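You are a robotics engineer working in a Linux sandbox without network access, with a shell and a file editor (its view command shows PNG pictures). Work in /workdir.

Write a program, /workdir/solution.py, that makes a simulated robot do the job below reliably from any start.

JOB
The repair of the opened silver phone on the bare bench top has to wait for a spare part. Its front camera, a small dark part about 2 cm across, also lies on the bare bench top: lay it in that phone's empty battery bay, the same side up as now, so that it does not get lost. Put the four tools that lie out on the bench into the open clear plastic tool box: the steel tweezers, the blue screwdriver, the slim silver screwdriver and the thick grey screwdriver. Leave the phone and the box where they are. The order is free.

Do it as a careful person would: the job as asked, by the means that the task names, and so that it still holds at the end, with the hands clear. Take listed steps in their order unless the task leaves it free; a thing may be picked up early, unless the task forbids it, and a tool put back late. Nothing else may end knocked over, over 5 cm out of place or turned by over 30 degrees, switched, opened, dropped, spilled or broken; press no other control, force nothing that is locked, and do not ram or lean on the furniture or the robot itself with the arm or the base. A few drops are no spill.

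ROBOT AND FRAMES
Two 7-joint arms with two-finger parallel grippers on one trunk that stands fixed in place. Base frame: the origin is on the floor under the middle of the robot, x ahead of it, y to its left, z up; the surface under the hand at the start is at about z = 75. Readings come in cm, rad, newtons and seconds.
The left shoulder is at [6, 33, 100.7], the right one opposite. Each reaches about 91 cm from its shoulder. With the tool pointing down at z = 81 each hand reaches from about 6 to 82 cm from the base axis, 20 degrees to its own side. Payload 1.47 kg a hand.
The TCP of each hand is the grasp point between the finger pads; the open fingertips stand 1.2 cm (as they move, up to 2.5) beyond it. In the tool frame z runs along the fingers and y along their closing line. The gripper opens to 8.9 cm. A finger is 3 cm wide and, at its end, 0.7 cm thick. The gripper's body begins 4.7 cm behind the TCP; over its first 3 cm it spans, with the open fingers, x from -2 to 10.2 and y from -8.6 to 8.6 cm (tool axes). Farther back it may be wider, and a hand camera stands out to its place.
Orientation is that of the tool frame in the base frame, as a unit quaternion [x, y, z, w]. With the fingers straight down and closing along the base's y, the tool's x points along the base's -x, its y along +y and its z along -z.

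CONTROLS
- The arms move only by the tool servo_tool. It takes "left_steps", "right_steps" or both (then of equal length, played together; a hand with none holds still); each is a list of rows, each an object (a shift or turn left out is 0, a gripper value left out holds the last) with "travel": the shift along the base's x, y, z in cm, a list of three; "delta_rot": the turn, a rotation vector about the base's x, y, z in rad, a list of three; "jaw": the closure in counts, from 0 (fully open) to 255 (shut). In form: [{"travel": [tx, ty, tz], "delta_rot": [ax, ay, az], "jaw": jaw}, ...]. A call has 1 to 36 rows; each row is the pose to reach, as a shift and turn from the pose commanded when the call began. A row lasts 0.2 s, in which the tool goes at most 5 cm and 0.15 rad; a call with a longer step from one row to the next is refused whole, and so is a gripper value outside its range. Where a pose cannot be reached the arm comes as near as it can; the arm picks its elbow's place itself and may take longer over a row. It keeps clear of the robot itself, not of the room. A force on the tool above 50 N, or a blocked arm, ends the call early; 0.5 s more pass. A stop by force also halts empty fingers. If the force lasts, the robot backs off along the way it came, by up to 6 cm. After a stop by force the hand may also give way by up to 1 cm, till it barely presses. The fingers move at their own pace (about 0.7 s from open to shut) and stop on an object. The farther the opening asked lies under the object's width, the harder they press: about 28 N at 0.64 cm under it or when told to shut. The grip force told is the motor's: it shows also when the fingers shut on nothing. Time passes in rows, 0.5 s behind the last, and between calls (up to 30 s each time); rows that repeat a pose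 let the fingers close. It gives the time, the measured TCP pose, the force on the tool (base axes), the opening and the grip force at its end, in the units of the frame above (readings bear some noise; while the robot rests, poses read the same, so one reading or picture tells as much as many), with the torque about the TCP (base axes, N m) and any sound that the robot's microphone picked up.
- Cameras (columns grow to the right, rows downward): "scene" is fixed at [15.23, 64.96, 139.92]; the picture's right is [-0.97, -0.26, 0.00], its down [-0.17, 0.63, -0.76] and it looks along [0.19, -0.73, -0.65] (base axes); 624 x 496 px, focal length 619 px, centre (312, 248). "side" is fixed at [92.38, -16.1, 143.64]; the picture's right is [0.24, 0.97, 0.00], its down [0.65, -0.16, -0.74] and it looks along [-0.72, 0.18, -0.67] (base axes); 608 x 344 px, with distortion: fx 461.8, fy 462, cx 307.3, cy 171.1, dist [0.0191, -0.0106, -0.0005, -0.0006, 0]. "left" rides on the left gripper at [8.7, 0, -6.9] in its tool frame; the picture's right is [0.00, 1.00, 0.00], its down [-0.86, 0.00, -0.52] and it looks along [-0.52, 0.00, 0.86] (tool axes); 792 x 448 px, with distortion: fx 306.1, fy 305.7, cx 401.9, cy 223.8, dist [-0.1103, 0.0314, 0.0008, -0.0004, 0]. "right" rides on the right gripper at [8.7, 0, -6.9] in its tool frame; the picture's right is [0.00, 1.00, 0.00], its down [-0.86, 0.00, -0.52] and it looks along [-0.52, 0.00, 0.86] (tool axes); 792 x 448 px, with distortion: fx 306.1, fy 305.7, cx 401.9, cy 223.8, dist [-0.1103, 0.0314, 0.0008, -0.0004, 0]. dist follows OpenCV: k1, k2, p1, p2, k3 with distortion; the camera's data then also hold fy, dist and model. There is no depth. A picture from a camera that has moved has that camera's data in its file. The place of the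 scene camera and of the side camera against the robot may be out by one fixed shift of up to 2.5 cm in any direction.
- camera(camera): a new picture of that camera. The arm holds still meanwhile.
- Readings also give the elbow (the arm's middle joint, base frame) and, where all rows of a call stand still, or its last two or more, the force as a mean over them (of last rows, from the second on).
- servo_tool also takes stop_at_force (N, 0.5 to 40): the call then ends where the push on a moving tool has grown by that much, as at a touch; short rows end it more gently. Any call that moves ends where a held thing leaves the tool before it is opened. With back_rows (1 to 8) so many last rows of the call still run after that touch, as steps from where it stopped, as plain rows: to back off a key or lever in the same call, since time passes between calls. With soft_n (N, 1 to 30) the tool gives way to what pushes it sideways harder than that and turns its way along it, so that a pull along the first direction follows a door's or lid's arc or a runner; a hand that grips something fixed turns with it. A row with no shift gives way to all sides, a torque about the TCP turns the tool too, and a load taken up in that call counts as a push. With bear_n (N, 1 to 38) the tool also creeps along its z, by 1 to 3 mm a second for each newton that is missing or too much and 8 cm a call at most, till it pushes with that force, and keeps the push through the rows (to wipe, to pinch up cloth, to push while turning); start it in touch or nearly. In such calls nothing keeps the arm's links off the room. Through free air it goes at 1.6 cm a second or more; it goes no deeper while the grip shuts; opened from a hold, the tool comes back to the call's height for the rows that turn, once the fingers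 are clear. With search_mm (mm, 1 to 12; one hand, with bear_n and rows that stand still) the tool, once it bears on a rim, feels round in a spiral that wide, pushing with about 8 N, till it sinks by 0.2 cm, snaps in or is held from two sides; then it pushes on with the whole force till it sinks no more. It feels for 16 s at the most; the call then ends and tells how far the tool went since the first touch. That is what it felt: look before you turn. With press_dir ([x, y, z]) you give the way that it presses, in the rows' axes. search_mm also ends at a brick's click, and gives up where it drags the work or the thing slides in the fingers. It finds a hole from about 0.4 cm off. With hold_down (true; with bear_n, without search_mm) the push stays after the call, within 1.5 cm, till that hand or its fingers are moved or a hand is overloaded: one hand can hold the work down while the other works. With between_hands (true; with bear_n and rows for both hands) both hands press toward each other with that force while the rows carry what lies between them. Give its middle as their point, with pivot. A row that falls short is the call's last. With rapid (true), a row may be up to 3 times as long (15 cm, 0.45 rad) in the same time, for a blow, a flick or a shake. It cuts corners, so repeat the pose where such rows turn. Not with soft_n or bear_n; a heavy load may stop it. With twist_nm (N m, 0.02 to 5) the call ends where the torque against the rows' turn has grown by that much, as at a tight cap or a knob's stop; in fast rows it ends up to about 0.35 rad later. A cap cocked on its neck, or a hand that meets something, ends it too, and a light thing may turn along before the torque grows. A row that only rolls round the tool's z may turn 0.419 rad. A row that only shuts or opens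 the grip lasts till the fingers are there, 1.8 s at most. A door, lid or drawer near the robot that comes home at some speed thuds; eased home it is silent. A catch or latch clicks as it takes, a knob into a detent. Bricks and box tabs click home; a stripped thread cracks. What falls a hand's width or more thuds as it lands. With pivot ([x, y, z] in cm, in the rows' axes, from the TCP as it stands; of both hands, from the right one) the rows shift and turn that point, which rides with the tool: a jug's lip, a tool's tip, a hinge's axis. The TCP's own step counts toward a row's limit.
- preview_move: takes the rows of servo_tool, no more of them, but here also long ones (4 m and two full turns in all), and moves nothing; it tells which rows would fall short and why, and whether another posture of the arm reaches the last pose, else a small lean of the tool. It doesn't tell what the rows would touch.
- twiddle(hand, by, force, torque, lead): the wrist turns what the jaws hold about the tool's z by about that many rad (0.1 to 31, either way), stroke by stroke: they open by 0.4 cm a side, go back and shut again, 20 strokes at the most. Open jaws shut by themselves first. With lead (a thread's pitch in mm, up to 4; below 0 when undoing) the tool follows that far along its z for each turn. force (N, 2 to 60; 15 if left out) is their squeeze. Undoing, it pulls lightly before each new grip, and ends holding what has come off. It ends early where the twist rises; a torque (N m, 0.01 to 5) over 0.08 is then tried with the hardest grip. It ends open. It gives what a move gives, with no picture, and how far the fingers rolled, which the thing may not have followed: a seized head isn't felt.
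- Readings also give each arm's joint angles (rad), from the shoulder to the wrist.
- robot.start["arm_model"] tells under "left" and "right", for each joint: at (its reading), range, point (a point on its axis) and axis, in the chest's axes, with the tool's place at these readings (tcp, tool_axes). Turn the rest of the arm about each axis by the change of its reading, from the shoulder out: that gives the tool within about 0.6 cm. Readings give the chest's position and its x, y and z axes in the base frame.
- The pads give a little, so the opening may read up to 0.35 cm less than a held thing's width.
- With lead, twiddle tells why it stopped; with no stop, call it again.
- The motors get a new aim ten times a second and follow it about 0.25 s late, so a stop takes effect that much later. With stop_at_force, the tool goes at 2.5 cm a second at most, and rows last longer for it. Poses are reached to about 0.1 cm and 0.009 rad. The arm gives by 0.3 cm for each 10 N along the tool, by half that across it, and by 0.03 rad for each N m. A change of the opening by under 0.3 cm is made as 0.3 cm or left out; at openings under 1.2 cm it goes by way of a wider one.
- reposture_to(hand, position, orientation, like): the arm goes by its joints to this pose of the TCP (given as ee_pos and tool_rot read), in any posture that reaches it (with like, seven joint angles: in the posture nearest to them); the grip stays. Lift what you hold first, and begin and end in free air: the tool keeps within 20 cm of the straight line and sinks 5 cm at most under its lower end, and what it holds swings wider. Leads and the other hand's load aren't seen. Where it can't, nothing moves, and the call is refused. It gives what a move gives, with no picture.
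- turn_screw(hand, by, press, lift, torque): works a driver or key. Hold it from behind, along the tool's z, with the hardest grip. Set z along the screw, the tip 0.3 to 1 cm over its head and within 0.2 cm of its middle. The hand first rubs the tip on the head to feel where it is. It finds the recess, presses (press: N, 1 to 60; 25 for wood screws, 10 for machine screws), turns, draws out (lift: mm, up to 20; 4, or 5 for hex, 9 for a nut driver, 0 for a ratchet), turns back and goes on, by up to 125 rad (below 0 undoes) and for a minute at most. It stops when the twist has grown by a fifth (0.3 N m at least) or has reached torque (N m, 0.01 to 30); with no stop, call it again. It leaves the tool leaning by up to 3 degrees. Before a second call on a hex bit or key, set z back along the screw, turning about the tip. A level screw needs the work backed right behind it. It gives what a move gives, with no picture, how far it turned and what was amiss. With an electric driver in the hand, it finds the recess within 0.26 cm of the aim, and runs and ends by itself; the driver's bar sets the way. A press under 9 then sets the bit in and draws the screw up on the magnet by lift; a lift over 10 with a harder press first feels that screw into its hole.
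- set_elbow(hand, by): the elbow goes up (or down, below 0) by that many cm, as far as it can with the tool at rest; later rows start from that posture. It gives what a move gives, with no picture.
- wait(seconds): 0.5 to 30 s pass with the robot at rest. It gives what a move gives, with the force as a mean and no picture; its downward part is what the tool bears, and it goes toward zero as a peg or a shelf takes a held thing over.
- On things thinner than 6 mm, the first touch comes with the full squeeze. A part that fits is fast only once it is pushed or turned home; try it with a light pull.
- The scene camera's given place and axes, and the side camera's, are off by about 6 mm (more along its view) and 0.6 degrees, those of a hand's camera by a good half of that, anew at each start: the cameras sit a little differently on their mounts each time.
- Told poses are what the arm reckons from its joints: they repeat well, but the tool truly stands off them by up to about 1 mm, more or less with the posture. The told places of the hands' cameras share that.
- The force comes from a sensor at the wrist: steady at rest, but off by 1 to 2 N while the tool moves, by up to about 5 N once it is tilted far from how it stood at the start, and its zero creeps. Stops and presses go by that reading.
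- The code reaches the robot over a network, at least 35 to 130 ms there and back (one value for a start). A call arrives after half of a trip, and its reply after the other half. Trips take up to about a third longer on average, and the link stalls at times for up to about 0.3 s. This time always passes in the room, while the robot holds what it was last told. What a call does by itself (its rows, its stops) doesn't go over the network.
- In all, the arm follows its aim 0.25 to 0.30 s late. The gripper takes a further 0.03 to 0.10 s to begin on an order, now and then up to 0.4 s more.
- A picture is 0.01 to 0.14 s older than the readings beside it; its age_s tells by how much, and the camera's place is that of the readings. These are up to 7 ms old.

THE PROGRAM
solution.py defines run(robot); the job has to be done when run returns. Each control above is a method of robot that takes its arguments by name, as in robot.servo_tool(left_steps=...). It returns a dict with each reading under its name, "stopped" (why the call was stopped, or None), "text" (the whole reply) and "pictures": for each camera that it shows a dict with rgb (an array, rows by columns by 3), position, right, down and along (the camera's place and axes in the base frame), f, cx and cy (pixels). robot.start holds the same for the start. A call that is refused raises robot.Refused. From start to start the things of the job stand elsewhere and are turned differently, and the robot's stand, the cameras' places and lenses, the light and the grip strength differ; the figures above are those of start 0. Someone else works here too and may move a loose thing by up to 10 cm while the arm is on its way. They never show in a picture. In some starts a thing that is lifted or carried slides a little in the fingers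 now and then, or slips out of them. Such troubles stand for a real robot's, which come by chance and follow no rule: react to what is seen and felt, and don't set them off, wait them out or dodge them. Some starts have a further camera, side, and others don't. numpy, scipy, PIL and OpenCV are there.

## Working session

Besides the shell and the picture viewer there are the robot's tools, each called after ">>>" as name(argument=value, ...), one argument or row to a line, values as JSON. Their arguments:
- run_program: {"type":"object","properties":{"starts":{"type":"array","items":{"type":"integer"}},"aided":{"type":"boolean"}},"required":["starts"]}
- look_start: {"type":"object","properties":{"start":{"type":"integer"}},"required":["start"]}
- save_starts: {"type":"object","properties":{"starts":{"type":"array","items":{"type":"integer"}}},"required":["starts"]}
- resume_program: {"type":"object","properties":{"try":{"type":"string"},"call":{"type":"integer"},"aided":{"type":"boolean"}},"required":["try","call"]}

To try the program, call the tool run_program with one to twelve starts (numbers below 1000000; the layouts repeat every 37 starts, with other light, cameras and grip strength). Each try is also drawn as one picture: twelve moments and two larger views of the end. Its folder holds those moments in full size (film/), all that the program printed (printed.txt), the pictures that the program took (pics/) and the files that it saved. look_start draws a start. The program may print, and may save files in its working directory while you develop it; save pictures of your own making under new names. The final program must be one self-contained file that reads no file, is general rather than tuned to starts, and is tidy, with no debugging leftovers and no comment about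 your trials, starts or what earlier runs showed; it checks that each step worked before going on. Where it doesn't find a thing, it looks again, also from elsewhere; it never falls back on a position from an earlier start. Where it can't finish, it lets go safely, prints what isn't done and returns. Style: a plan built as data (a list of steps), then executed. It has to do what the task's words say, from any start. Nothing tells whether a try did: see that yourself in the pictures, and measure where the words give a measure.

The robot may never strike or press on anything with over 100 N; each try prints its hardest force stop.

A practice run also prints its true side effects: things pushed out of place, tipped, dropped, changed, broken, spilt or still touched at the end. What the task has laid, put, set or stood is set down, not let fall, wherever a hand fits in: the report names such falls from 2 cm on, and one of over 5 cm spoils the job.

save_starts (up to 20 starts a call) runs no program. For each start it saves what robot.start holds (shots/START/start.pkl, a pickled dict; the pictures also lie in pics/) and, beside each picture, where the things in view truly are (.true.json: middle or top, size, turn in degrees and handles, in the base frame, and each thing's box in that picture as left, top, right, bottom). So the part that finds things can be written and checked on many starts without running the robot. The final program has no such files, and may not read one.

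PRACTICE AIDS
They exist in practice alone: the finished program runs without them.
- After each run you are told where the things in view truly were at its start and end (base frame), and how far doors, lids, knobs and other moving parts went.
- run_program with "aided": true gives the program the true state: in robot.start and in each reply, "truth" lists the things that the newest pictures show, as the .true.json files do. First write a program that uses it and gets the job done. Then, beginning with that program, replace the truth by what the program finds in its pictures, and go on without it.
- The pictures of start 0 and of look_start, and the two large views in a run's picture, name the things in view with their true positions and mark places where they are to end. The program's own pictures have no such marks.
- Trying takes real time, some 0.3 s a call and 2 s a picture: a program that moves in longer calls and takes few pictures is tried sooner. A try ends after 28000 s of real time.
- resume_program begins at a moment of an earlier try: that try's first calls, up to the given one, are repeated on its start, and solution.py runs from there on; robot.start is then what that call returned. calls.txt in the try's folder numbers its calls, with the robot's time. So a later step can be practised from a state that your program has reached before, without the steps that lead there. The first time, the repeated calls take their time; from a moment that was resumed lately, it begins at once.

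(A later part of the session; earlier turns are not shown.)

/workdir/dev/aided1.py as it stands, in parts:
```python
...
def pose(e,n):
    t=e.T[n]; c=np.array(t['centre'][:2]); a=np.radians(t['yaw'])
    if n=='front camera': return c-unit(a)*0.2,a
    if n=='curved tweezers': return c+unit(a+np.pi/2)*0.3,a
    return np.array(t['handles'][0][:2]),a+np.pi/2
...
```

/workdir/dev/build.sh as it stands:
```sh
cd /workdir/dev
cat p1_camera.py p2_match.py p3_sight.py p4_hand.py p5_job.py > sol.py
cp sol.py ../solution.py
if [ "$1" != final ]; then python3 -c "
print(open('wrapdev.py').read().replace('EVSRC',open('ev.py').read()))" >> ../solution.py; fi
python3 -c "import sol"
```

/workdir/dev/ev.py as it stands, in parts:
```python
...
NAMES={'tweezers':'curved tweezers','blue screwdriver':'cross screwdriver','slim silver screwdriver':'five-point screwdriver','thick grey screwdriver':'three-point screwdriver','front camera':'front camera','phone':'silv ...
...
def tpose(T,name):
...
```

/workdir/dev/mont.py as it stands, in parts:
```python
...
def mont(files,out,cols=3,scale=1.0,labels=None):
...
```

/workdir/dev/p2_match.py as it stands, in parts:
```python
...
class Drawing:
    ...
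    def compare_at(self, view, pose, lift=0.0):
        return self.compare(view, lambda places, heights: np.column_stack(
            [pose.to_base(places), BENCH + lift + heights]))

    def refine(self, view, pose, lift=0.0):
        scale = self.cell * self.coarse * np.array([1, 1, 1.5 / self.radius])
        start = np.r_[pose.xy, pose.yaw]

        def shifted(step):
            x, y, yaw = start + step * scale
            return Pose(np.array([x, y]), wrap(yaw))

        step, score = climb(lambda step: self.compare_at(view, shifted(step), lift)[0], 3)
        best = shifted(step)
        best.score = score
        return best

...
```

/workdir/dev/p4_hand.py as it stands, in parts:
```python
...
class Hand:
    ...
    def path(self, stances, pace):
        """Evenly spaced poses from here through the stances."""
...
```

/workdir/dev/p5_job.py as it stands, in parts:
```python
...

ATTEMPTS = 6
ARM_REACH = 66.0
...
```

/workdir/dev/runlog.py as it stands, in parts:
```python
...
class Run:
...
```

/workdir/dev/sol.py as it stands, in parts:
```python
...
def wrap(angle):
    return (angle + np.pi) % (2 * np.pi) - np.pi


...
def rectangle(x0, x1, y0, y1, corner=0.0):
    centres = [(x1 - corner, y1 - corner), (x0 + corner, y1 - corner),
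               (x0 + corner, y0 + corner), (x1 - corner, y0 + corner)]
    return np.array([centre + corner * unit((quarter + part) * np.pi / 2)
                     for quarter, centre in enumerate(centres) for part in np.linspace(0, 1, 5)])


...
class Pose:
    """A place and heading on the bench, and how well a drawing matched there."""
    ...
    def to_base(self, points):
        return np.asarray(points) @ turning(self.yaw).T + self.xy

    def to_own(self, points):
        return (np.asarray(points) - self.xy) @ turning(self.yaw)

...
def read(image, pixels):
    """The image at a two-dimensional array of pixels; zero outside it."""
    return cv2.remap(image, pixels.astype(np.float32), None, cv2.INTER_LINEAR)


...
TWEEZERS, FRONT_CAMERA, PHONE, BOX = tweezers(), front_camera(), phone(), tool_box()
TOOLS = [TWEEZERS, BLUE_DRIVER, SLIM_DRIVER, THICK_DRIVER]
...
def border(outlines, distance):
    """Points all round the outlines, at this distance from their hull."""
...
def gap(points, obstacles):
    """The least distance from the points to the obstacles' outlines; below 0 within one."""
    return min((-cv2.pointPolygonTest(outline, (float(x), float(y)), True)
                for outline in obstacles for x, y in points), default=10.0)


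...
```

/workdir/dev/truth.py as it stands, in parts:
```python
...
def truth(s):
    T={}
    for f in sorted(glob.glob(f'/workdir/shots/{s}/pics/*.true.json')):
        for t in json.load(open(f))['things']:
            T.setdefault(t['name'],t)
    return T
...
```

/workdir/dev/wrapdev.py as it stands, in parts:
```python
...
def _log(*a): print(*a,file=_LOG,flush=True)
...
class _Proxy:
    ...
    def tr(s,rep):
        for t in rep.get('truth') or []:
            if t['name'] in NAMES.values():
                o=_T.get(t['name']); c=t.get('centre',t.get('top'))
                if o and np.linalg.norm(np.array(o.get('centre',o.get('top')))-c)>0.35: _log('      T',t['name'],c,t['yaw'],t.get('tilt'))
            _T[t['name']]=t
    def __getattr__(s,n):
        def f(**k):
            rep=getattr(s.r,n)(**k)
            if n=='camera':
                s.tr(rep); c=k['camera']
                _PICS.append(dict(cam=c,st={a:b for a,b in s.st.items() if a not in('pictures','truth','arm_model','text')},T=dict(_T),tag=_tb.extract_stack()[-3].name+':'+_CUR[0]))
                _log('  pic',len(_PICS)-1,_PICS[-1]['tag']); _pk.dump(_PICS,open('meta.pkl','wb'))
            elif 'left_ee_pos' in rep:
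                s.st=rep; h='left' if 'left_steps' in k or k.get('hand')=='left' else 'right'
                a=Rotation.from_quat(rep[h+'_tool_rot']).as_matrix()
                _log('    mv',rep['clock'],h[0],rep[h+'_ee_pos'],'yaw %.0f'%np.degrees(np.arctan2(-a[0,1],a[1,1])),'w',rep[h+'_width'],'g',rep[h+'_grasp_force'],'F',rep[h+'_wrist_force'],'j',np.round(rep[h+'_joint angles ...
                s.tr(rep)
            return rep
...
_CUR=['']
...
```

```bash
cd /workdir; cat dev/runlog.py dev/ev.py dev/mont.py; ls runs/007_start7 runs/007_start7/pics | head -80; cut -c1-170 runs/007_start7/dev.txt | sed 's/ j \[[^]]*\]//' 
```

```text
import pickle,glob,numpy as np
from geo import loadpic
import sol
class Run:
    def __init__(s,d):
        s.d=d if d.startswith('/') else '/workdir/runs/'+d
        s.meta=pickle.load(open(s.d+'/meta.pkl','rb'))
        s.files=[f for f in sorted(glob.glob(s.d+'/pics/*.png')) if '/000_' not in f]
        assert len(s.files)==len(s.meta),(d,len(s.files),len(s.meta))
        s.M={}
    def mount(s,h):
        if h not in s.M:
            ps=[s.d+f'/pics/000_{h}.png']+[f for f,m in zip(s.files,s.meta) if m['cam']==h and m['st'][h+'_width']>8.73]
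            s.M[h]=sol.fit_mount([loadpic(f) for f in ps[:4]])
        return s.M[h]
    def view(s,i):
        m=s.meta[i];h=m['cam']
        return sol.View(loadpic(s.files[i]),s.mount(h),m['st'][h+'_width'])
import numpy as np
NAMES={'tweezers':'curved tweezers','blue screwdriver':'cross screwdriver','slim silver screwdriver':'five-point screwdriver','thick grey screwdriver':'three-point screwdriver','front camera':'front camera','phone':'silver housing battery bay','tool box':'clear tool box'}
def U(a): return np.array([np.cos(a),np.sin(a)])
def tpose(T,name):
    t=T.get(NAMES[name])
    if t is None: return None
    c=np.array(t.get('centre',t.get('top'))[:2]);a=np.radians(t['yaw'])
    if name=='tweezers': return c+0.25*U(a+np.pi/2),a
    if name=='front camera': return c-0.29*U(a)+0.36*U(a+np.pi/2),a
    if name=='phone': return c,a+np.pi/2
    if name=='tool box': return c,a
    h=np.array(t['handles'][0][:2]); b=np.arctan2(*(c-h)[::-1]); a+=np.pi/2
    if abs((a-b+np.pi)%(2*np.pi)-np.pi)>0.15: a=b
    return h+U(a)*{'b':-0.6,'s':0,'t':0.3}[name[0]],a
import sys,cv2,numpy as np
def mont(files,out,cols=3,scale=1.0,labels=None):
    ims=[]
    for i,f in enumerate(files):
        im=cv2.imread(f) if isinstance(f,str) else f.copy()
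        if im is None: continue
        if scale!=1: im=cv2.resize(im,None,fx=scale,fy=scale,interpolation=cv2.INTER_AREA if scale<1 else cv2.INTER_CUBIC)
        lab=labels[i] if labels else (f.replace('/workdir/','') if isinstance(f,str) else str(i))
        cv2.putText(im,str(lab),(4,14),cv2.FONT_HERSHEY_SIMPLEX,0.45,(0,0,255),1)
        ims.append(im)
    h=max(i.shape[0] for i in ims);w=max(i.shape[1] for i in ims)
    rows=(len(ims)+cols-1)//cols
    M=np.zeros((rows*h,cols*w,3),np.uint8)
    for k,i in enumerate(ims):
        M[k//cols*h:k//cols*h+i.shape[0],k%cols*w:k%cols*w+i.shape[1]]=i
    cv2.imwrite(out,M)
if __name__=='__main__':
    mont(sys.argv[4:],sys.argv[1],int(sys.argv[2]),float(sys.argv[3]))
runs/007_start7:
calls.txt
dev.txt
film
film.png
meta.pkl
pics
printed.txt
solution.py

runs/007_start7/pics:
000_left.json
000_left.png
000_right.json
000_right.png
000_scene.json
000_scene.png
000_side.json
000_side.png
004_right.json
004_right.png
007_right.json
007_right.png
011_left.json
011_left.png
015_left.json
015_left.png
022_left.json
022_left.png
032_left.json
032_left.png
036_right.json
036_right.png
040_right.json
040_right.png
046_right.json
046_right.png
049_right.json
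049_right.png
058_right.json
058_right.png
061_right.json
061_right.png
064_right.json
064_right.png
071_right.json
071_right.png
073_right.json
073_right.png
083_right.json
083_right.png
085_right.json
085_right.png
089_right.json
089_right.png
095_right.json
095_right.png
097_right.json
097_right.png
107_right.json
107_right.png
109_right.json
109_right.png
113_right.json
113_right.png
118_right.json
118_right.png
121_right.json
121_right.png
130_right.json
130_right.png
  find phone 25 (46.63,28.97,-0) s=0.81  err(0.03,0.07,-0.5)
  find front camera 25 (41.34,19.36,-90) s=0.93  err(-0.07,-0.02,0.4)
    mv 7.2 l [23.92, 46.05, 96.43] yaw 90 w 8.87 g 0.0 F [0.2, -0.2, 0.2] 
    mv 10.4 r [42.0, -36.04, 98.52] yaw -90 w 8.87 g 0.0 F [-0.7, 0.2, -0.3] 
  pic 0 do:
  find tool box 25 (51.03,-28.93,105) s=0.83  err(0.06,-0.05,-0.2)
    mv 16.3 r [42.03, 2.11, 99.49] yaw -90 w 8.87 g 0.1 F [-0.6, -0.2, -0.3] 
  pic 1 survey:
  find tweezers 25 (51.89,13.39,-124) s=0.89  err(-0.24,-0.06,0.6)
  find blue screwdriver 25 (40.14,0.20,-0) s=0.78  err(-0.07,0.19,0.9)
  find slim silver screwdriver 25 (39.96,-4.84,2) s=0.82  err(0.06,0.16,1.7)
  find thick grey screwdriver 25 (40.86,-9.87,1) s=0.79  err(-0.04,0.13,1.0)
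LAY front camera
    mv 28.6 r [41.99, -36.06, 98.49] yaw -90 w 8.87 g 0.1 F [-0.5, 0.0, -0.5] 
    mv 32.4 l [41.39, 19.27, 83.59] yaw 90 w 8.87 g 0.0 F [0.1, 0.0, 0.3] 
  pic 2 pick:front camera
  find front camera 2 (41.49,19.43,-88) s=0.92  err(-0.14,0.13,2.2)
    mv 34.1 l [41.4, 19.34, 83.57] yaw 90 w 2.75 g 0.1 F [-0.1, 0.0, 0.2] 
    mv 35.3 l [41.52, 19.42, 80.36] yaw 92 w 2.75 g 0.0 F [-0.1, -0.3, 0.2] 
  pic 3 pick:front camera
    mv 37.5 l [41.5, 19.4, 78.03] yaw 92 w 2.75 g 0.0 F [0.4, -0.1, 0.3] 
    mv 39.6 l [41.49, 19.46, 77.54] yaw 92 w 2.75 g 0.1 F [0.0, -0.3, 0.3]  the force on the tool changed b
    mv 41.8 l [41.53, 19.43, 77.63] yaw 92 w 0.95 g 28.5 F [-0.2, 0.1, 3.1] 
    mv 42.8 l [41.44, 19.48, 79.06] yaw 92 w 0.95 g 27.9 F [-0.1, 0.1, 0.0] 
      T front camera [41.0, 19.0, 76.6] -88.0 0
    mv 44.5 l [45.08, 28.95, 79.18] yaw 90 w 0.95 g 27.7 F [-0.1, -0.3, 0.1] 
      T front camera [44.7, 28.5, 76.7] -91.0 1
  pic 4 lay:front camera
    mv 45.5 l [45.0, 29.03, 79.26] yaw 89 w 0.95 g 27.9 F [-0.4, 0.3, 0.0] 
    mv 46.7 l [45.05, 29.08, 78.44] yaw 89 w 0.95 g 27.5 F [0.0, 0.0, 0.3] 
      T front camera [44.7, 28.6, 76.0] -92.0 0
    mv 49.0 l [45.05, 29.07, 77.77] yaw 90 w 0.95 g 27.9 F [-0.3, -0.2, 0.6]  the force on the tool changed b
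      T front camera [44.6, 28.6, 75.3] -91.0 0
    mv 49.8 l [45.11, 28.99, 77.89] yaw 90 w 0.92 g 28.1 F [-0.1, -0.1, 0.2] 
    mv 50.8 l [45.06, 29.05, 77.87] yaw 90 w 1.51 g 0.1 F [-0.1, -0.1, 0.2] 
    mv 52.5 l [45.0, 29.01, 83.51] yaw 90 w 1.51 g 0.0 F [-0.2, -0.2, 0.1] 
    mv 53.9 l [45.01, 29.01, 83.5] yaw 90 w 8.87 g 0.0 F [-0.2, -0.1, -0.1] 
  pic 5 lay:front camera
LAY tweezers
    mv 57.8 l [23.96, 46.0, 96.5] yaw 90 w 8.87 g 0.1 F [-0.6, 0.0, -0.3] 
    mv 62.0 r [51.88, 13.39, 83.49] yaw -124 w 8.87 g 0.0 F [0.1, 0.2, 0.1] 
  pic 6 pick:tweezers
  find tweezers 2 (51.36,12.56,-125) s=0.80  err(0.74,-0.02,0.2)
    mv 65.8 r [51.83, 13.39, 83.47] yaw -124 w 2.87 g 0.0 F [-0.4, 0.0, -0.1] 
    mv 67.2 r [51.39, 12.55, 80.29] yaw -125 w 2.87 g 0.1 F [-0.2, 0.0, -0.3] 
  pic 7 pick:tweezers
    mv 69.3 r [51.39, 12.52, 78.16] yaw -125 w 2.87 g 0.2 F [-0.5, 0.2, -0.1] 
    mv 71.9 r [51.36, 12.6, 77.48] yaw -125 w 2.87 g 0.0 F [-0.4, 0.0, 0.5]  the force on the tool changed b
    mv 74.1 r [51.34, 12.6, 77.5] yaw -125 w 1.04 g 27.1 F [-0.3, 0.2, 0.0] 
    mv 75.6 r [51.31, 12.58, 81.27] yaw -125 w 1.04 g 27.0 F [-0.3, 0.1, -0.5] 
      T curved tweezers [51.5, 13.3, 78.8] -125.0 0
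  pic 8 lay:tweezers
  seat_in_hand ['tweezers'] [-0.7   0.05  0.84]
    mv 80.3 r [49.43, -28.25, 81.29] yaw -75 w 1.04 g 26.6 F [-0.2, 0.3, -0.5] 
      T curved tweezers [49.0, -27.7, 78.8] -75.0 0
  pic 9 lay:tweezers
  seat_in_hand ['tweezers'] [-0.67  0.04  0.67]
    mv 81.3 r [49.2, -28.23, 81.32] yaw -75 w 1.04 g 26.9 F [-0.3, 0.2, -0.4] 
    mv 82.5 r [49.17, -28.15, 80.28] yaw -75 w 1.04 g 26.9 F [-0.3, 0.2, -0.1] 
      T curved tweezers [48.7, -27.5, 77.8] -75.0 0
    mv 84.7 r [49.21, -28.12, 79.73] yaw -75 w 1.04 g 26.3 F [-0.2, 0.0, 0.6]  the force on the tool changed b
      T curved tweezers [48.7, -27.5, 77.3] -75.0 2
    mv 85.5 r [49.18, -28.14, 79.86] yaw -75 w 1.04 g 26.4 F [-0.3, 0.0, -0.2] 
    mv 86.5 r [49.2, -28.12, 79.87] yaw -75 w 1.72 g 0.1 F [-0.4, 0.2, 0.0] 
      T curved tweezers [49.4, -27.4, 77.0] -76.0 91
    mv 87.8 r [49.17, -28.15, 83.51] yaw -75 w 1.72 g 0.0 F [-0.2, 0.2, -0.4] 
    mv 89.2 r [49.16, -28.13, 83.51] yaw -75 w 8.87 g 0.0 F [-0.3, 0.1, -0.2] 
  pic 10 lay:tweezers
LAY blue screwdriver
    mv 93.0 r [40.16, 0.17, 83.54] yaw 180 w 8.87 g 0.0 F [-0.3, 0.0, -0.2] 
  pic 11 pick:blue screwdriver
  find blue screwdriver 2 (40.10,0.06,-0) s=0.79  err(-0.10,0.05,0.6)
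    mv 95.0 r [40.16, 0.13, 83.44] yaw 180 w 3.08 g 0.1 F [-0.4, 0.1, -0.1] 
    mv 96.2 r [40.07, 0.09, 80.39] yaw 180 w 3.08 g 0.1 F [-0.4, 0.1, -0.1] 
  pic 12 pick:blue screwdriver
    mv 98.3 r [40.09, 0.08, 78.07] yaw 180 w 3.08 g 0.1 F [-0.3, 0.0, -0.2] 
    mv 100.7 r [40.12, 0.07, 77.49] yaw 179 w 3.08 g 0.2 F [-0.7, -0.1, 0.3]  the force on the tool changed b
    mv 103.0 r [40.12, 0.04, 77.52] yaw 179 w 1.28 g 26.3 F [-0.4, 0.0, -0.2] 
    mv 104.8 r [40.06, 0.07, 81.24] yaw 179 w 1.28 g 26.3 F [-0.8, 0.3, -0.5] 
      T cross screwdriver [41.7, 0.0, 79.4] -91.0 89
  pic 13 lay:blue screwdriver
  seat_in_hand ['blue screwdriver'] [ 0.1  -0.17  0.86]
    mv 108.6 r [47.62, -26.8, 81.33] yaw 105 w 1.28 g 26.4 F [-0.7, 0.2, -0.5] 
      T cross screwdriver [48.1, -28.4, 79.5] -165.0 88
  pic 14 lay:blue screwdriver
  seat_in_hand ['blue screwdriver'] [-0.04 -0.12  0.68]
    mv 109.7 r [47.62, -26.92, 81.32] yaw 105 w 1.28 g 26.6 F [-0.6, 0.2, -0.5] 
    mv 110.8 r [47.56, -26.96, 80.31] yaw 105 w 1.28 g 26.3 F [-0.6, -0.1, -0.3] 
      T cross screwdriver [48.0, -28.6, 78.4] -165.0 89
    mv 114.7 r [47.5, -26.94, 78.85] yaw 105 w 1.28 g 26.6 F [-0.8, -0.1, -0.1]  the force on the tool changed b
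      T cross screwdriver [48.0, -28.6, 77.0] -165.0 89
    mv 115.5 r [47.51, -26.96, 78.94] yaw 105 w 1.28 g 26.6 F [-0.7, 0.2, -0.4] 
    mv 116.5 r [47.51, -26.96, 78.95] yaw 105 w 1.92 g 0.1 F [-0.6, 0.0, -0.2] 
      T cross screwdriver [47.7, -28.6, 76.8] -164.0 89
    mv 118.0 r [47.55, -26.93, 83.55] yaw 105 w 1.92 g 0.1 F [-0.6, 0.1, -0.4] 
    mv 119.4 r [47.56, -26.93, 83.54] yaw 105 w 8.87 g 0.0 F [-0.6, 0.1, -0.3] 
  pic 15 lay:blue screwdriver
LAY slim silver screwdriver
    mv 122.4 r [39.94, -4.83, 83.47] yaw -178 w 8.87 g 0.0 F [-0.6, -0.1, -0.5] 
  pic 16 pick:slim silver screwdriver
  find slim silver screwdriver 2 (39.89,-4.99,1) s=0.79  err(-0.01,0.01,0.5)
    mv 125.7 r [39.94, -4.87, 83.45] yaw -178 w 2.87 g 0.0 F [-0.7, 0.0, -0.3] 
    mv 126.8 r [39.87, -5.01, 80.31] yaw -180 w 2.87 g 0.0 F [-0.6, 0.1, 0.1] 
  pic 17 pick:slim silver screwdriver
    mv 129.0 r [39.92, -4.96, 78.12] yaw -180 w 2.87 g 0.0 F [-0.6, 0.3, 0.0] 
    mv 131.5 r [39.89, -4.98, 77.53] yaw -180 w 2.87 g 0.1 F [-1.1, 0.0, 0.5]  the force on the tool changed b
    mv 133.5 r [39.89, -4.97, 77.54] yaw -179 w 1.12 g 25.4 F [-0.7, 0.2, -0.1] 
    mv 135.0 r [39.9, -5.01, 81.23] yaw -179 w 1.12 g 25.5 F [-0.8, -0.2, -0.6] 
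      T five-point screwdriver [41.2, -5.0, 79.3] -89.0 87
  pic 18 lay:slim silver screwdriver
  seat_in_hand ['slim silver screwdriver'] [ 0.08 -0.19  0.79]
    mv 138.7 r [52.78, -26.9, 81.28] yaw 106 w 1.12 g 25.5 F [-0.7, 0.5, -0.3] 
      T five-point screwdriver [53.1, -28.2, 79.4] -164.0 87
  pic 19 lay:slim silver screwdriver
  seat_in_hand ['slim silver screwdriver'] [1.82 0.45 0.45]
    mv 139.8 r [52.74, -26.92, 81.31] yaw 106 w 1.12 g 25.2 F [-0.7, 0.3, -0.7] 
    mv 140.9 r [52.81, -27.04, 80.34] yaw 106 w 1.12 g 25.0 F [-0.6, 0.1, -0.3] 
      T five-point screwdriver [53.2, -28.3, 78.4] -164.0 87
    mv 145.5 r [52.84, -26.98, 78.7] yaw 106 w 1.12 g 25.5 F [-0.7, -0.4, 0.6]  the force on the tool changed b
      T five-point screwdriver [53.2, -28.3, 76.8] -164.0 87
    mv 146.2 r [52.82, -27.0, 78.77] yaw 106 w 1.12 g 24.7 F [-0.5, 0.1, -0.4] 
    mv 147.2 r [52.84, -27.01, 78.78] yaw 106 w 1.77 g 0.1 F [-0.4, 0.0, -0.1] 
    mv 148.8 r [52.85, -26.95, 83.59] yaw 106 w 1.77 g 0.0 F [-0.5, 0.2, -0.2] 
    mv 150.1 r [52.77, -26.97, 83.54] yaw 106 w 8.84 g 0.0 F [-0.5, 0.2, -0.1] 
  pic 20 lay:slim silver screwdriver
LAY thick grey screwdriver
    mv 153.1 r [40.92, -9.9, 83.49] yaw -179 w 8.84 g 0.2 F [-0.6, -0.1, -0.3] 
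  pic 21 pick:thick grey screwdriver
  find thick grey screwdriver 2 (40.66,-9.96,-0) s=0.76  err(-0.24,0.04,-0.1)
    mv 156.1 r [40.9, -9.89, 83.5] yaw -179 w 3.43 g 0.1 F [-0.5, 0.0, -0.1] 
    mv 157.2 r [40.67, -9.93, 80.29] yaw -180 w 3.43 g 0.1 F [-0.7, 0.1, 0.2] 
  pic 22 pick:thick grey screwdriver
    mv 159.3 r [40.67, -9.96, 78.08] yaw 180 w 3.43 g 0.1 F [-0.5, 0.1, 0.2] 
    mv 161.5 r [40.69, -9.96, 77.48] yaw 180 w 3.43 g 0.0 F [-0.5, 0.1, 0.7]  the force on the tool changed b
    mv 163.9 r [40.65, -9.95, 77.53] yaw 180 w 1.68 g 26.9 F [0.8, 0.9, 2.5] 
    mv 165.4 r [40.62, -9.97, 81.23] yaw 180 w 1.68 g 27.1 F [-0.5, 0.1, -0.5] 
      T three-point screwdriver [41.8, -10.0, 79.5] -90.0 89
  pic 23 lay:thick grey screwdriver
  seat_in_hand ['thick grey screwdriver'] [ 0.04 -0.13  0.78]
    mv 168.9 r [50.44, -26.91, 81.28] yaw 106 w 1.68 g 27.3 F [-0.8, 0.0, -0.4] 
      T three-point screwdriver [50.8, -28.0, 79.6] -164.0 89
  pic 24 lay:thick grey screwdriver
  seat_in_hand ['thick grey screwdriver'] [-0.01 -0.08  0.47]
    mv 170.0 r [50.36, -26.85, 81.38] yaw 106 w 1.68 g 27.0 F [-0.7, 0.2, -0.4] 
    mv 171.3 r [50.39, -26.95, 80.29] yaw 106 w 1.68 g 26.8 F [-0.6, 0.1, -0.3] 
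      T three-point screwdriver [50.7, -28.0, 78.6] -164.0 89
    mv 173.8 r [50.43, -26.96, 79.66] yaw 106 w 1.68 g 26.0 F [-0.7, -0.1, 0.6]  the force on the tool changed b
      T three-point screwdriver [50.7, -28.1, 78.0] -164.0 89
    mv 174.5 r [50.38, -27.0, 79.76] yaw 106 w 1.68 g 27.1 F [-0.8, 0.1, -0.4] 
    mv 175.5 r [50.38, -27.0, 79.77] yaw 106 w 2.36 g 0.2 F [-0.7, 0.1, -0.2] 
      T three-point screwdriver [50.9, -27.9, 77.0] -164.0 91
    mv 176.9 r [50.42, -26.99, 83.53] yaw 106 w 2.36 g 0.0 F [-0.8, 0.0, -0.3] 
    mv 178.2 r [50.42, -27.0, 83.51] yaw 106 w 8.87 g 0.1 F [-0.7, 0.1, -0.2] 
  pic 25 lay:thick grey screwdriver
    mv 183.6 r [41.92, -35.96, 98.52] yaw -90 w 8.87 g 0.0 F [-1.0, -0.2, -0.7] 
CPU 26.455650353
```

```bash
cd /workdir/runs/007_start7/pics; python3 ../../../dev/mont.py /workdir/pics/m.png 2 1.0 049_right.png 058_right.png 083_right.png 107_right.png 121_right.png 130_right.png
```

```text
(no output)
```

View /workdir/pics/m.png

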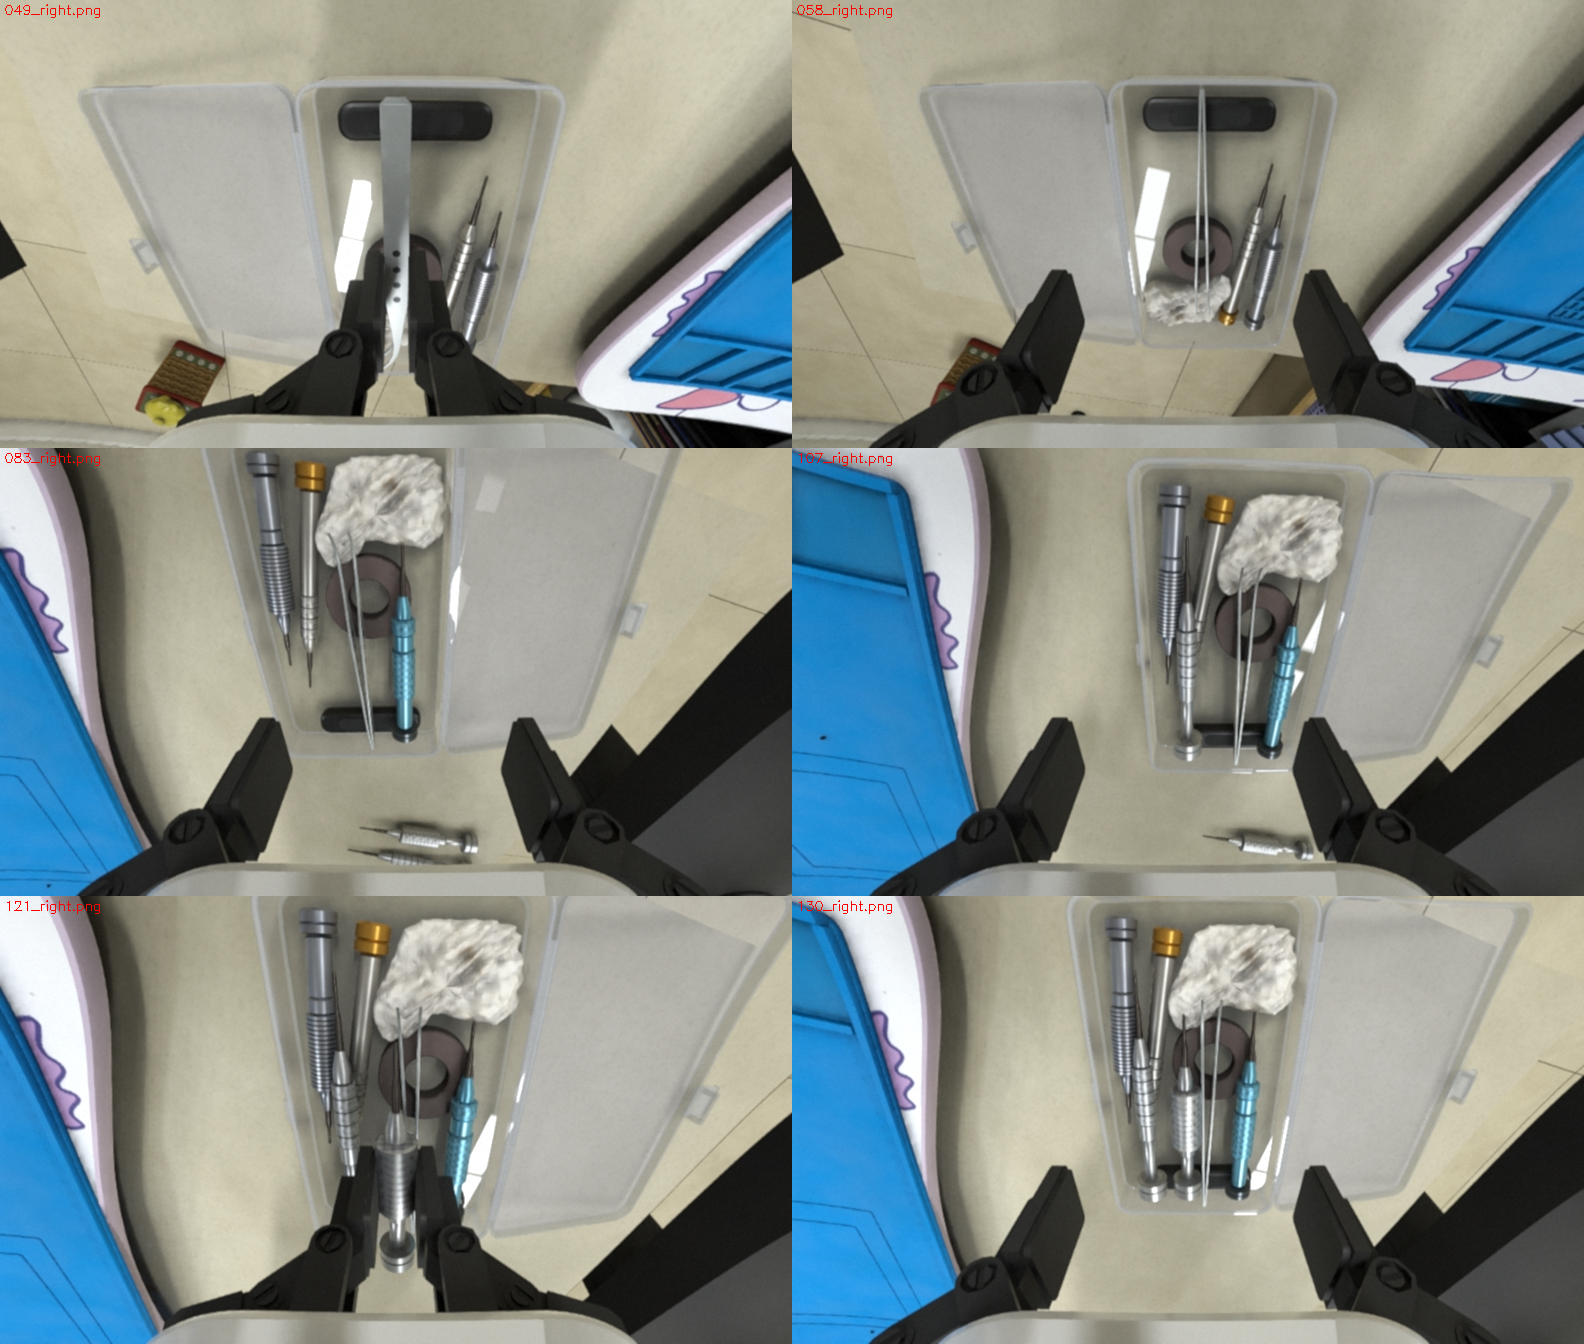

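```bash
cd /workdir; grep -n "" runs/007_start2/dev.txt | sed 's/ j \[[^]]*\]//' | cut -c1-150 | grep -v " mv " | head -90; python3 - <<'E'
import sys; sys.path.insert(0,'dev')
from runlog import *
R=Run('007_start2')
for i,(f,m) in enumerate(zip(R.files,R.meta)): 
    if 'thick' in m['tag']: print(i,f.split('/')[-1],end='; ')
E
```

```text
1:  find phone 25 (41.76,23.81,-0) s=0.78  err(0.16,-0.09,-0.4)
2:  find front camera 25 (39.17,16.34,-27) s=0.91  err(0.20,-0.02,-0.5)
5:  pic 0 do:
6:  find tool box 25 (44.26,-28.06,71) s=0.86  err(-0.17,-0.01,-0.2)
8:  pic 1 survey:
9:  find tweezers 25 (45.22,5.64,80) s=0.88  err(-0.13,0.12,-0.0)
10:  find blue screwdriver 25 (35.00,-5.10,1) s=0.75  err(-0.20,-0.11,1.6)
11:  find slim silver screwdriver 25 (34.80,-10.17,3) s=0.78  err(-0.10,-0.17,2.7)
12:  find thick grey screwdriver 25 (36.19,-14.06,-7) s=0.76  err(-0.08,-0.24,-0.1)
13:LAY front camera
16:  pic 2 pick:front camera
17:  find front camera 2 (39.03,16.29,-26) s=0.92  err(0.10,-0.13,-0.4)
20:  pic 3 pick:front camera
25:      T front camera [39.2, 16.1, 76.6] -26.0 1
27:      T front camera [40.4, 23.6, 76.8] -1.0 0
28:  pic 4 lay:front camera
31:      T front camera [40.2, 23.5, 76.1] -1.0 0
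33:      T front camera [40.3, 23.5, 75.3] 0.0 0
38:  pic 5 lay:front camera
39:LAY tweezers
42:  pic 6 pick:tweezers
43:  find tweezers 2 (45.34,5.59,80) s=0.92  err(-0.15,-0.02,0.1)
46:  pic 7 pick:tweezers
51:      T curved tweezers [45.7, 5.7, 78.8] 80.0 0
52:  pic 8 lay:tweezers
53:  seat_in_hand ['tweezers'] [0.04 0.05 0.91]
55:      T curved tweezers [42.9, -26.7, 78.8] -109.0 0
56:  pic 9 lay:tweezers
57:  seat_in_hand ['tweezers'] [0.02 0.07 0.8 ]
60:      T curved tweezers [43.0, -26.5, 77.8] -110.0 0
62:      T curved tweezers [43.0, -26.5, 76.2] -110.0 0
67:  pic 10 lay:tweezers
68:LAY blue screwdriver
71:  pic 11 pick:blue screwdriver
72:  find blue screwdriver 2 (35.23,-5.02,-0) s=0.77  err(0.03,-0.03,0.6)
75:  pic 12 pick:blue screwdriver
80:      T cross screwdriver [36.7, -5.0, 79.4] -91.0 88
81:  pic 13 lay:blue screwdriver
82:  seat_in_hand ['blue screwdriver'] [ 0.29 -0.06  0.82]
84:      T cross screwdriver [42.2, -25.7, 79.4] 161.0 88
85:  pic 14 lay:blue screwdriver
86:  seat_in_hand ['blue screwdriver'] [ 0.35 -0.06  0.75]
89:      T cross screwdriver [42.3, -25.7, 78.4] 161.0 88
91:      T cross screwdriver [42.3, -25.6, 77.0] 161.0 88
94:      T cross screwdriver [42.1, -25.5, 76.8] 162.0 89
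97:  pic 15 lay:blue screwdriver
98:LAY slim silver screwdriver
100:  pic 16 pick:slim silver screwdriver
101:  find slim silver screwdriver 2 (34.87,-9.97,1) s=0.78  err(-0.03,0.03,0.6)
104:  pic 17 pick:slim silver screwdriver
109:      T five-point screwdriver [36.2, -9.9, 79.4] -90.0 87
110:  pic 18 lay:slim silver screwdriver
111:  seat_in_hand ['slim silver screwdriver'] [ 0.63 -0.49  0.76]
113:      T five-point screwdriver [46.6, -28.6, 79.3] 161.0 87
114:  pic 19 lay:slim silver screwdriver
115:  seat_in_hand ['slim silver screwdriver'] [2.7  0.51 0.42]
118:      T five-point screwdriver [46.7, -28.6, 78.4] 161.0 87
120:      T five-point screwdriver [46.7, -28.6, 76.8] 161.0 87
125:  pic 20 lay:slim silver screwdriver
126:LAY thick grey screwdriver
128:  pic 21 pick:thick grey screwdriver
129:  find thick grey screwdriver 2 (36.03,-13.81,-9) s=0.77  err(-0.27,-0.01,0.5)
132:  pic 22 pick:thick grey screwdriver
135:SETBACK the fingers met something beside the thick grey screwdriver
137:LAY thick grey screwdriver
139:  pic 23 pick:thick grey screwdriver
140:  find thick grey screwdriver 2 (36.06,-13.82,-8) s=0.78  err(-0.23,-0.01,0.6)
143:  pic 24 pick:thick grey screwdriver
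146:SETBACK the fingers met something beside the thick grey screwdriver
148:LAY thick grey screwdriver
150:  pic 25 pick:thick grey screwdriver
151:  find thick grey screwdriver 2 (36.04,-13.81,-8) s=0.78  err(-0.25,-0.00,0.6)
154:  pic 26 pick:thick grey screwdriver
157:SETBACK the fingers met something beside the thick grey screwdriver
159:LAY thick grey screwdriver
161:  pic 27 pick:thick grey screwdriver
162:  find thick grey screwdriver 2 (36.07,-13.81,-8) s=0.78  err(-0.23,-0.00,0.7)
165:  pic 28 pick:thick grey screwdriver
168:SETBACK the fingers met something beside the thick grey screwdriver
170:LAY thick grey screwdriver
172:  pic 29 pick:thick grey screwdriver
173:  find thick grey screwdriver 2 (36.06,-13.80,-8) s=0.78  err(-0.24,0.01,0.6)
176:  pic 30 pick:thick grey screwdriver
179:SETBACK the fingers met something beside the thick grey screwdriver
181:LAY thick grey screwdriver
183:  pic 31 pick:thick grey screwdriver
184:  find thick grey screwdriver 2 (36.04,-13.81,-8) s=0.77  err(-0.26,-0.00,0.7)
187:  pic 32 pick:thick grey screwdriver
190:SETBACK the fingers met something beside the thick grey screwdriver
193:CPU 34.209862987
21 111_right.png; 22 114_right.png; 23 120_right.png; 24 123_right.png; 25 129_right.png; 26 132_right.png; 27 138_right.png; 28 141_right.png; 29 147_right.png; 30 150_right.png; 31 156_right.png; 32 159_right.png; 
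```

```bash
cd /workdir; sed -n 126,147p runs/007_start2/dev.txt | sed 's/ j \[[^]]*\]//' | cut -c1-150; cd runs/007_start2/pics; python3 ../../../dev/mont.py /workdir/pics/m.png 2 1.0 111_right.png 114_right.png
```

```text
LAY thick grey screwdriver
    mv 168.7 r [36.18, -14.04, 83.51] yaw 173 w 8.88 g 0.0 F [-0.6, -0.3, 0.2] 
  pic 21 pick:thick grey screwdriver
  find thick grey screwdriver 2 (36.03,-13.81,-9) s=0.77  err(-0.27,-0.01,0.5)
    mv 172.0 r [36.22, -14.06, 83.52] yaw 173 w 2.83 g 0.1 F [-0.6, -0.1, 0.1] 
    mv 173.3 r [37.63, -13.68, 80.24] yaw 171 w 2.83 g 0.2 F [0.3, 0.3, -0.3] 
  pic 22 pick:thick grey screwdriver
    mv 175.5 r [37.49, -13.68, 78.24] yaw 171 w 2.83 g 0.2 F [-0.9, -0.4, 2.0] 
    mv 176.7 r [37.48, -13.7, 78.18] yaw 172 w 2.83 g 0.6 F [-0.4, -0.6, 2.6]  the force on the tool changed b
SETBACK the fingers met something beside the thick grey screwdriver
    mv 178.5 r [37.49, -13.66, 83.48] yaw 172 w 2.83 g 0.1 F [-0.1, 0.1, -0.1] 
LAY thick grey screwdriver
    mv 179.9 r [36.01, -13.89, 83.42] yaw 172 w 8.88 g 0.1 F [-0.5, 0.0, -0.2] 
  pic 23 pick:thick grey screwdriver
  find thick grey screwdriver 2 (36.06,-13.82,-8) s=0.78  err(-0.23,-0.01,0.6)
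    mv 183.3 r [36.01, -13.88, 83.42] yaw 172 w 2.88 g 0.0 F [-0.4, -0.2, 0.0] 
    mv 184.6 r [37.65, -13.73, 80.33] yaw 172 w 2.88 g 0.0 F [-0.1, -0.2, 0.0] 
  pic 24 pick:thick grey screwdriver
    mv 186.8 r [37.57, -13.64, 78.23] yaw 172 w 2.83 g 0.1 F [-0.3, 1.0, 2.3] 
    mv 187.8 r [37.55, -13.69, 78.16] yaw 172 w 2.88 g 0.1 F [0.2, 0.2, 2.3]  the force on the tool changed b
SETBACK the fingers met something beside the thick grey screwdriver
    mv 189.7 r [37.54, -13.71, 83.5] yaw 172 w 2.88 g 0.2 F [-0.1, -0.3, 0.0] 
```

View /workdir/pics/m.png

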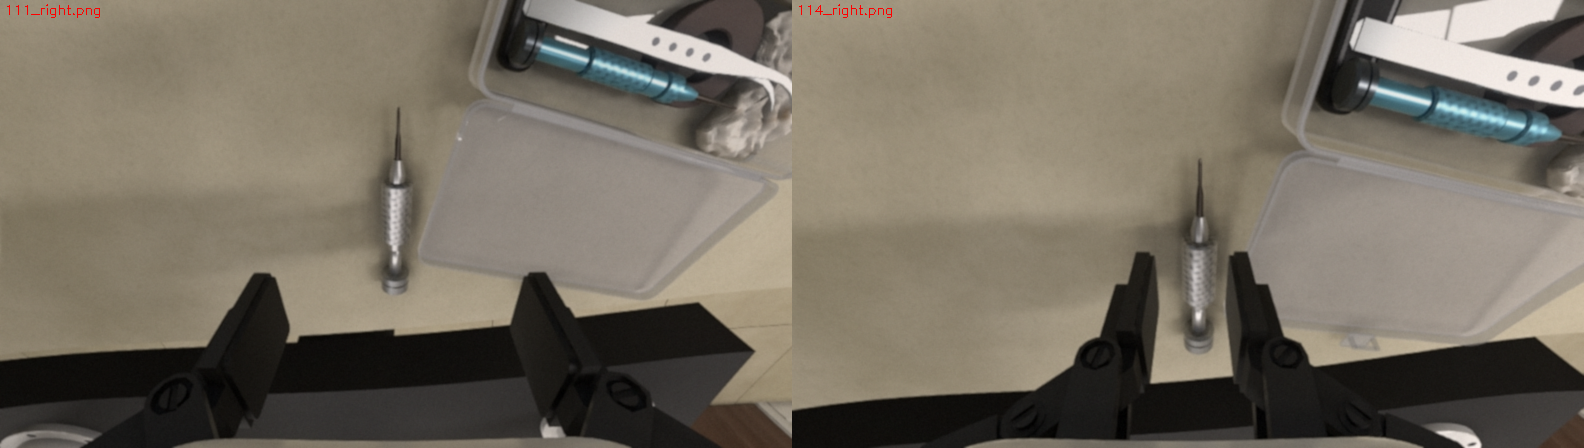

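```bash
cd /workdir/dev; cat truth.py | head -20; cat > t7.py <<'E'
import numpy as np, sol
from sol import *
from truth import truth
from ev import *
for s in range(27):
    T=truth(s)
    P={th:Pose(*tpose(T,th.name)) for th in TOOLS+[FRONT_CAMERA,PHONE,BOX] if tpose(T,th.name)}
    for th in TOOLS:
        obs=[np.float32(p.to_base(o)) for t,p in P.items() if t is not th for o in t.outlines]
        g=gap(P[th].to_base(border(th.outlines,0.01)),obs)
        if g<2.2:
            op=th.width+0.5
            f=border([rectangle(-1.5,1.5,op/2,op/2+0.85)],0.01); f=np.vstack([f,-f])
            print(s,th.name[:5],round(g,2),np.round(P[th].xy,1),round(np.degrees(P[th].yaw)),'inbox',np.round(P[BOX].to_own(P[th].xy),1),round(np.degrees(wrap(P[th].yaw-P[BOX].yaw))),[round(gap(P[th].to_base(f+(a,0)),obs),1) for a in range(-6,7)])
E
python3 t7.py
```

```text
import json,glob,pickle,os
def truth(s):
    T={}
    for f in sorted(glob.glob(f'/workdir/shots/{s}/pics/*.true.json')):
        for t in json.load(open(f))['things']:
            T.setdefault(t['name'],t)
    return T
def start(s): return pickle.load(open(f'/workdir/shots/{s}/start.pkl','rb'))
2 slim  1.42 [ 34.9 -10. ] 0 inbox [13.9 14.7] -71 [0.8, 0.6, 0.6, 0.6, 0.7, 0.8, 1.2, 1.2, 1.2, 1.3, 1.5, 1.6, 1.9]
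2 thick 0.54 [ 36.3 -13.8] -7 inbox [10.7 12.1] -78 [0.1, 0.0, -0.5, -0.5, -0.5, -0.5, -0.3, -0.1, 0.1, 0.3, 0.5, 0.7, 0.9]
4 tweez 2.05 [35.6  6.1] 83 inbox [38.4 -1.1] -4 [2.9, 3.8, 4.8, 5.8, 6.8, 7.8, 7.2, 6.2, 5.2, 4.2, 3.2, 2.3, 1.3]
5 tweez 1.49 [58.  19.3] 22 inbox [ 33.6 -33.3] -101 [-0.0, 0.8, 1.6, 2.5, 3.4, 3.6, 3.2, 2.9, 2.5, 2.1, 1.7, 1.4, 1.4]
11 thick 1.23 [ 35.9 -20. ] 0 inbox [ 8.  17.8] -34 [2.1, 2.1, 2.2, 1.8, 1.2, 0.7, 0.2, 0.1, 0.1, 0.1, 0.3, 1.0, 1.8]
12 thick 1.31 [ 40.9 -15. ] 0 inbox [11.   8.2] -90 [0.2, 0.2, 0.2, 0.2, 0.2, 0.2, 0.2, 0.2, 0.2, 0.2, 0.2, 0.2, 0.2]
15 tweez 1.61 [ 48.1 -10.4] 49 inbox [-25.8 -17.5] -163 [0.1, 1.0, 2.0, 3.0, 3.2, 3.5, 4.0, 4.6, 5.4, 6.2, 7.1, 8.0, 8.9]
15 slim  1.6 [ 34.9 -15. ] 0 inbox [-12.2 -20.7] 148 [2.5, 2.5, 2.5, 2.5, 2.5, 2.5, 2.5, 2.5, 2.5, 2.5, 2.5, 2.2, 1.4]
16 tweez 2.01 [31.   6.1] 152 inbox [-26.   27.2] -175 [0.5, 1.0, 1.4, 1.9, 2.4, 2.8, 3.0, 3.5, 4.0, 4.7, 5.5, 6.3, 7.2]
16 blue  1.95 [35.2  0. ] -1 inbox [-19.2  24.4] 32 [2.5, 2.5, 2.5, 2.0, 1.6, 1.1, 0.9, 0.9, 0.9, 0.9, 1.5, 2.4, 3.1]
18 thick 1.27 [ 35.9 -20. ] 0 inbox [ 2.4 19.1] -26 [2.1, 2.1, 1.8, 1.4, 1.0, 0.9, 0.9, 0.9, 0.6, 0.2, -0.3, -0.7, -0.9]
25 thick 1.36 [ 40.9 -15. ] 0 inbox [-12.6  10.2] 63 [2.2, 2.2, 2.2, 2.5, 2.3, 1.9, 1.4, 1.0, 0.5, 0.1, -0.4, -0.4, -0.4]
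26 slim  1.56 [ 34.9 -10. ] 0 inbox [ 2.9 19. ] -1 [1.0, 0.8, 0.7, 0.7, 0.7, 0.7, 0.9, 1.7, 2.0, 2.0, 2.0, 2.0, 2.0]
26 thick -2.1 [ 36.3 -14.9] -1 inbox [ 4.2 14. ] -2 [-3.0, -3.0, -3.0, -3.1, -3.1, -3.1, -3.2, -3.2, -3.2, -3.1, -2.1, -1.1, -0.1]
```

```bash
cd /workdir/dev; python3 - <<'E'
from truth import truth
import cv2
from mont import mont
for s in (26,2):
    T=truth(s)
    for n,t in T.items():
        if 'three' in n or 'box' in n: print(s,{k:v for k,v in t.items() if k!='box'})
import glob
print(glob.glob('/workdir/shots/26/pics/*.png'))
mont(['/workdir/shots/26/pics/000_right.png','/workdir/shots/26/pics/000_scene.png'],'/workdir/pics/m.png',2,1.0)
E
```

```text
26 {'name': 'clear tool box', 'top': [32.3, -29.0, 75.2], 'size': [16.8, 9.3], 'yaw': 1.0}
26 {'name': 'three-point screwdriver', 'centre': [37.2, -14.9, 76.6], 'size': [1.7, 1.6, 9.8], 'yaw': -91.0, 'tilt': 81, 'foot_top_z': [75.1, 78.2], 'handles': [[36.0, -14.9, 76.8]]}
2 {'name': 'clear tool box', 'top': [44.3, -27.9, 75.2], 'size': [16.8, 9.3], 'yaw': 71.0}
2 {'name': 'three-point screwdriver', 'centre': [37.2, -14.0, 75.8], 'size': [1.7, 1.6, 9.8], 'yaw': -97.0, 'tilt': 90, 'foot_top_z': [74.7, 76.9], 'handles': [[36.0, -13.8, 75.8]]}
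['/workdir/shots/26/pics/000_scene.png', '/workdir/shots/26/pics/000_left.png', '/workdir/shots/26/pics/000_right.png', '/workdir/shots/26/pics/000_side.png']
```

View /workdir/pics/m.png

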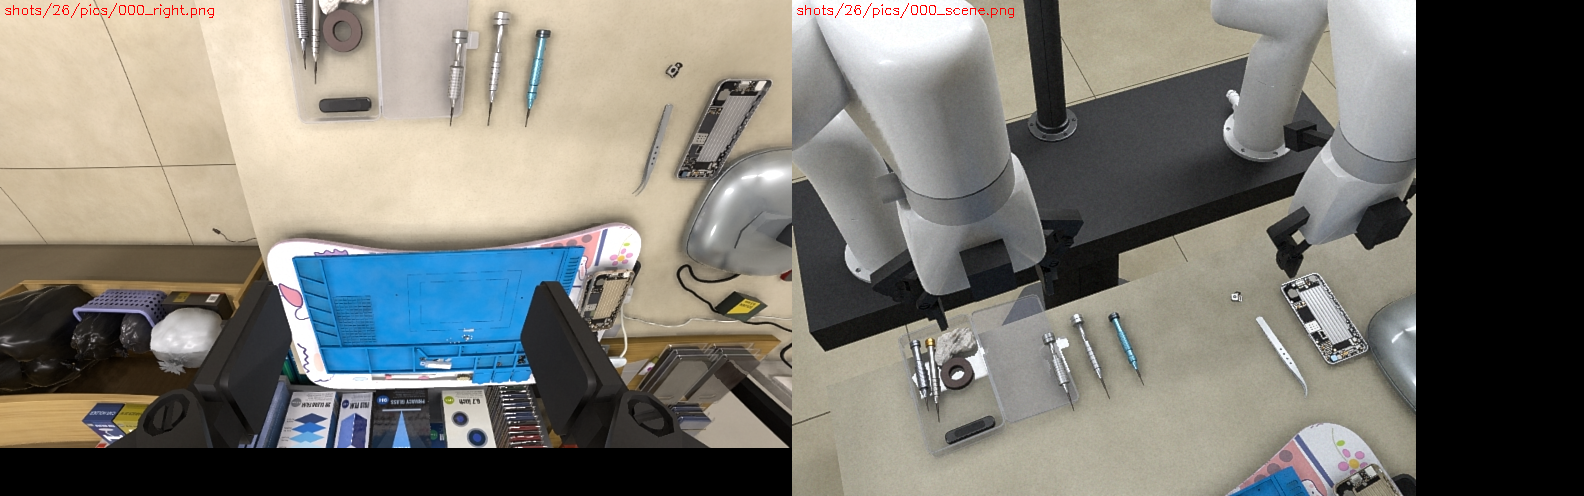

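```bash
cd /workdir/dev; python3 - <<'E'
s=open('p2_match.py').read()
s=s.replace("""        scale = self.cell * self.coarse * np.array([1, 1, 1.5 / self.radius])
        start = np.r_[pose.xy, pose.yaw]
""","""        scale = self.cell * self.coarse * np.array([1, 1, 1.5 / self.radius])
        lengthwise = [pose.to_base((slide * scale[0], 0)) for slide in np.arange(-3, 3.1, 0.5)]
        start = np.r_[max(lengthwise, key=lambda xy: self.compare_at(view, Pose(xy, pose.yaw), lift)[0]),
                      pose.yaw]
""")
open('p2_match.py','w').write(s)
s=open('wrapdev.py').read()
s=s.replace("""                s.tr(rep)
            return rep""","""                s.tr(rep)
                if rep[h+'_grasp_force']>4 and _CUR[0] and tpose(_T,_CUR[0]):
                    P=Pose(*tpose(_T,_CUR[0])); t=_T[NAMES[_CUR[0]]]; e=-P.to_own(rep[h+'_ee_pos'][:2])
                    _log('      H slide %.2f side %.2f dz %.2f tilt %s'%(e[0],e[1],t['centre'][2]-rep[h+'_ee_pos'][2]+2.5,t.get('tilt')))
            return rep""")
open('wrapdev.py','w').write(s)
E
sed -i 's/^ATTEMPTS = 6/ATTEMPTS = 4/' p5_job.py; bash build.sh
```

```text
(no output)
```

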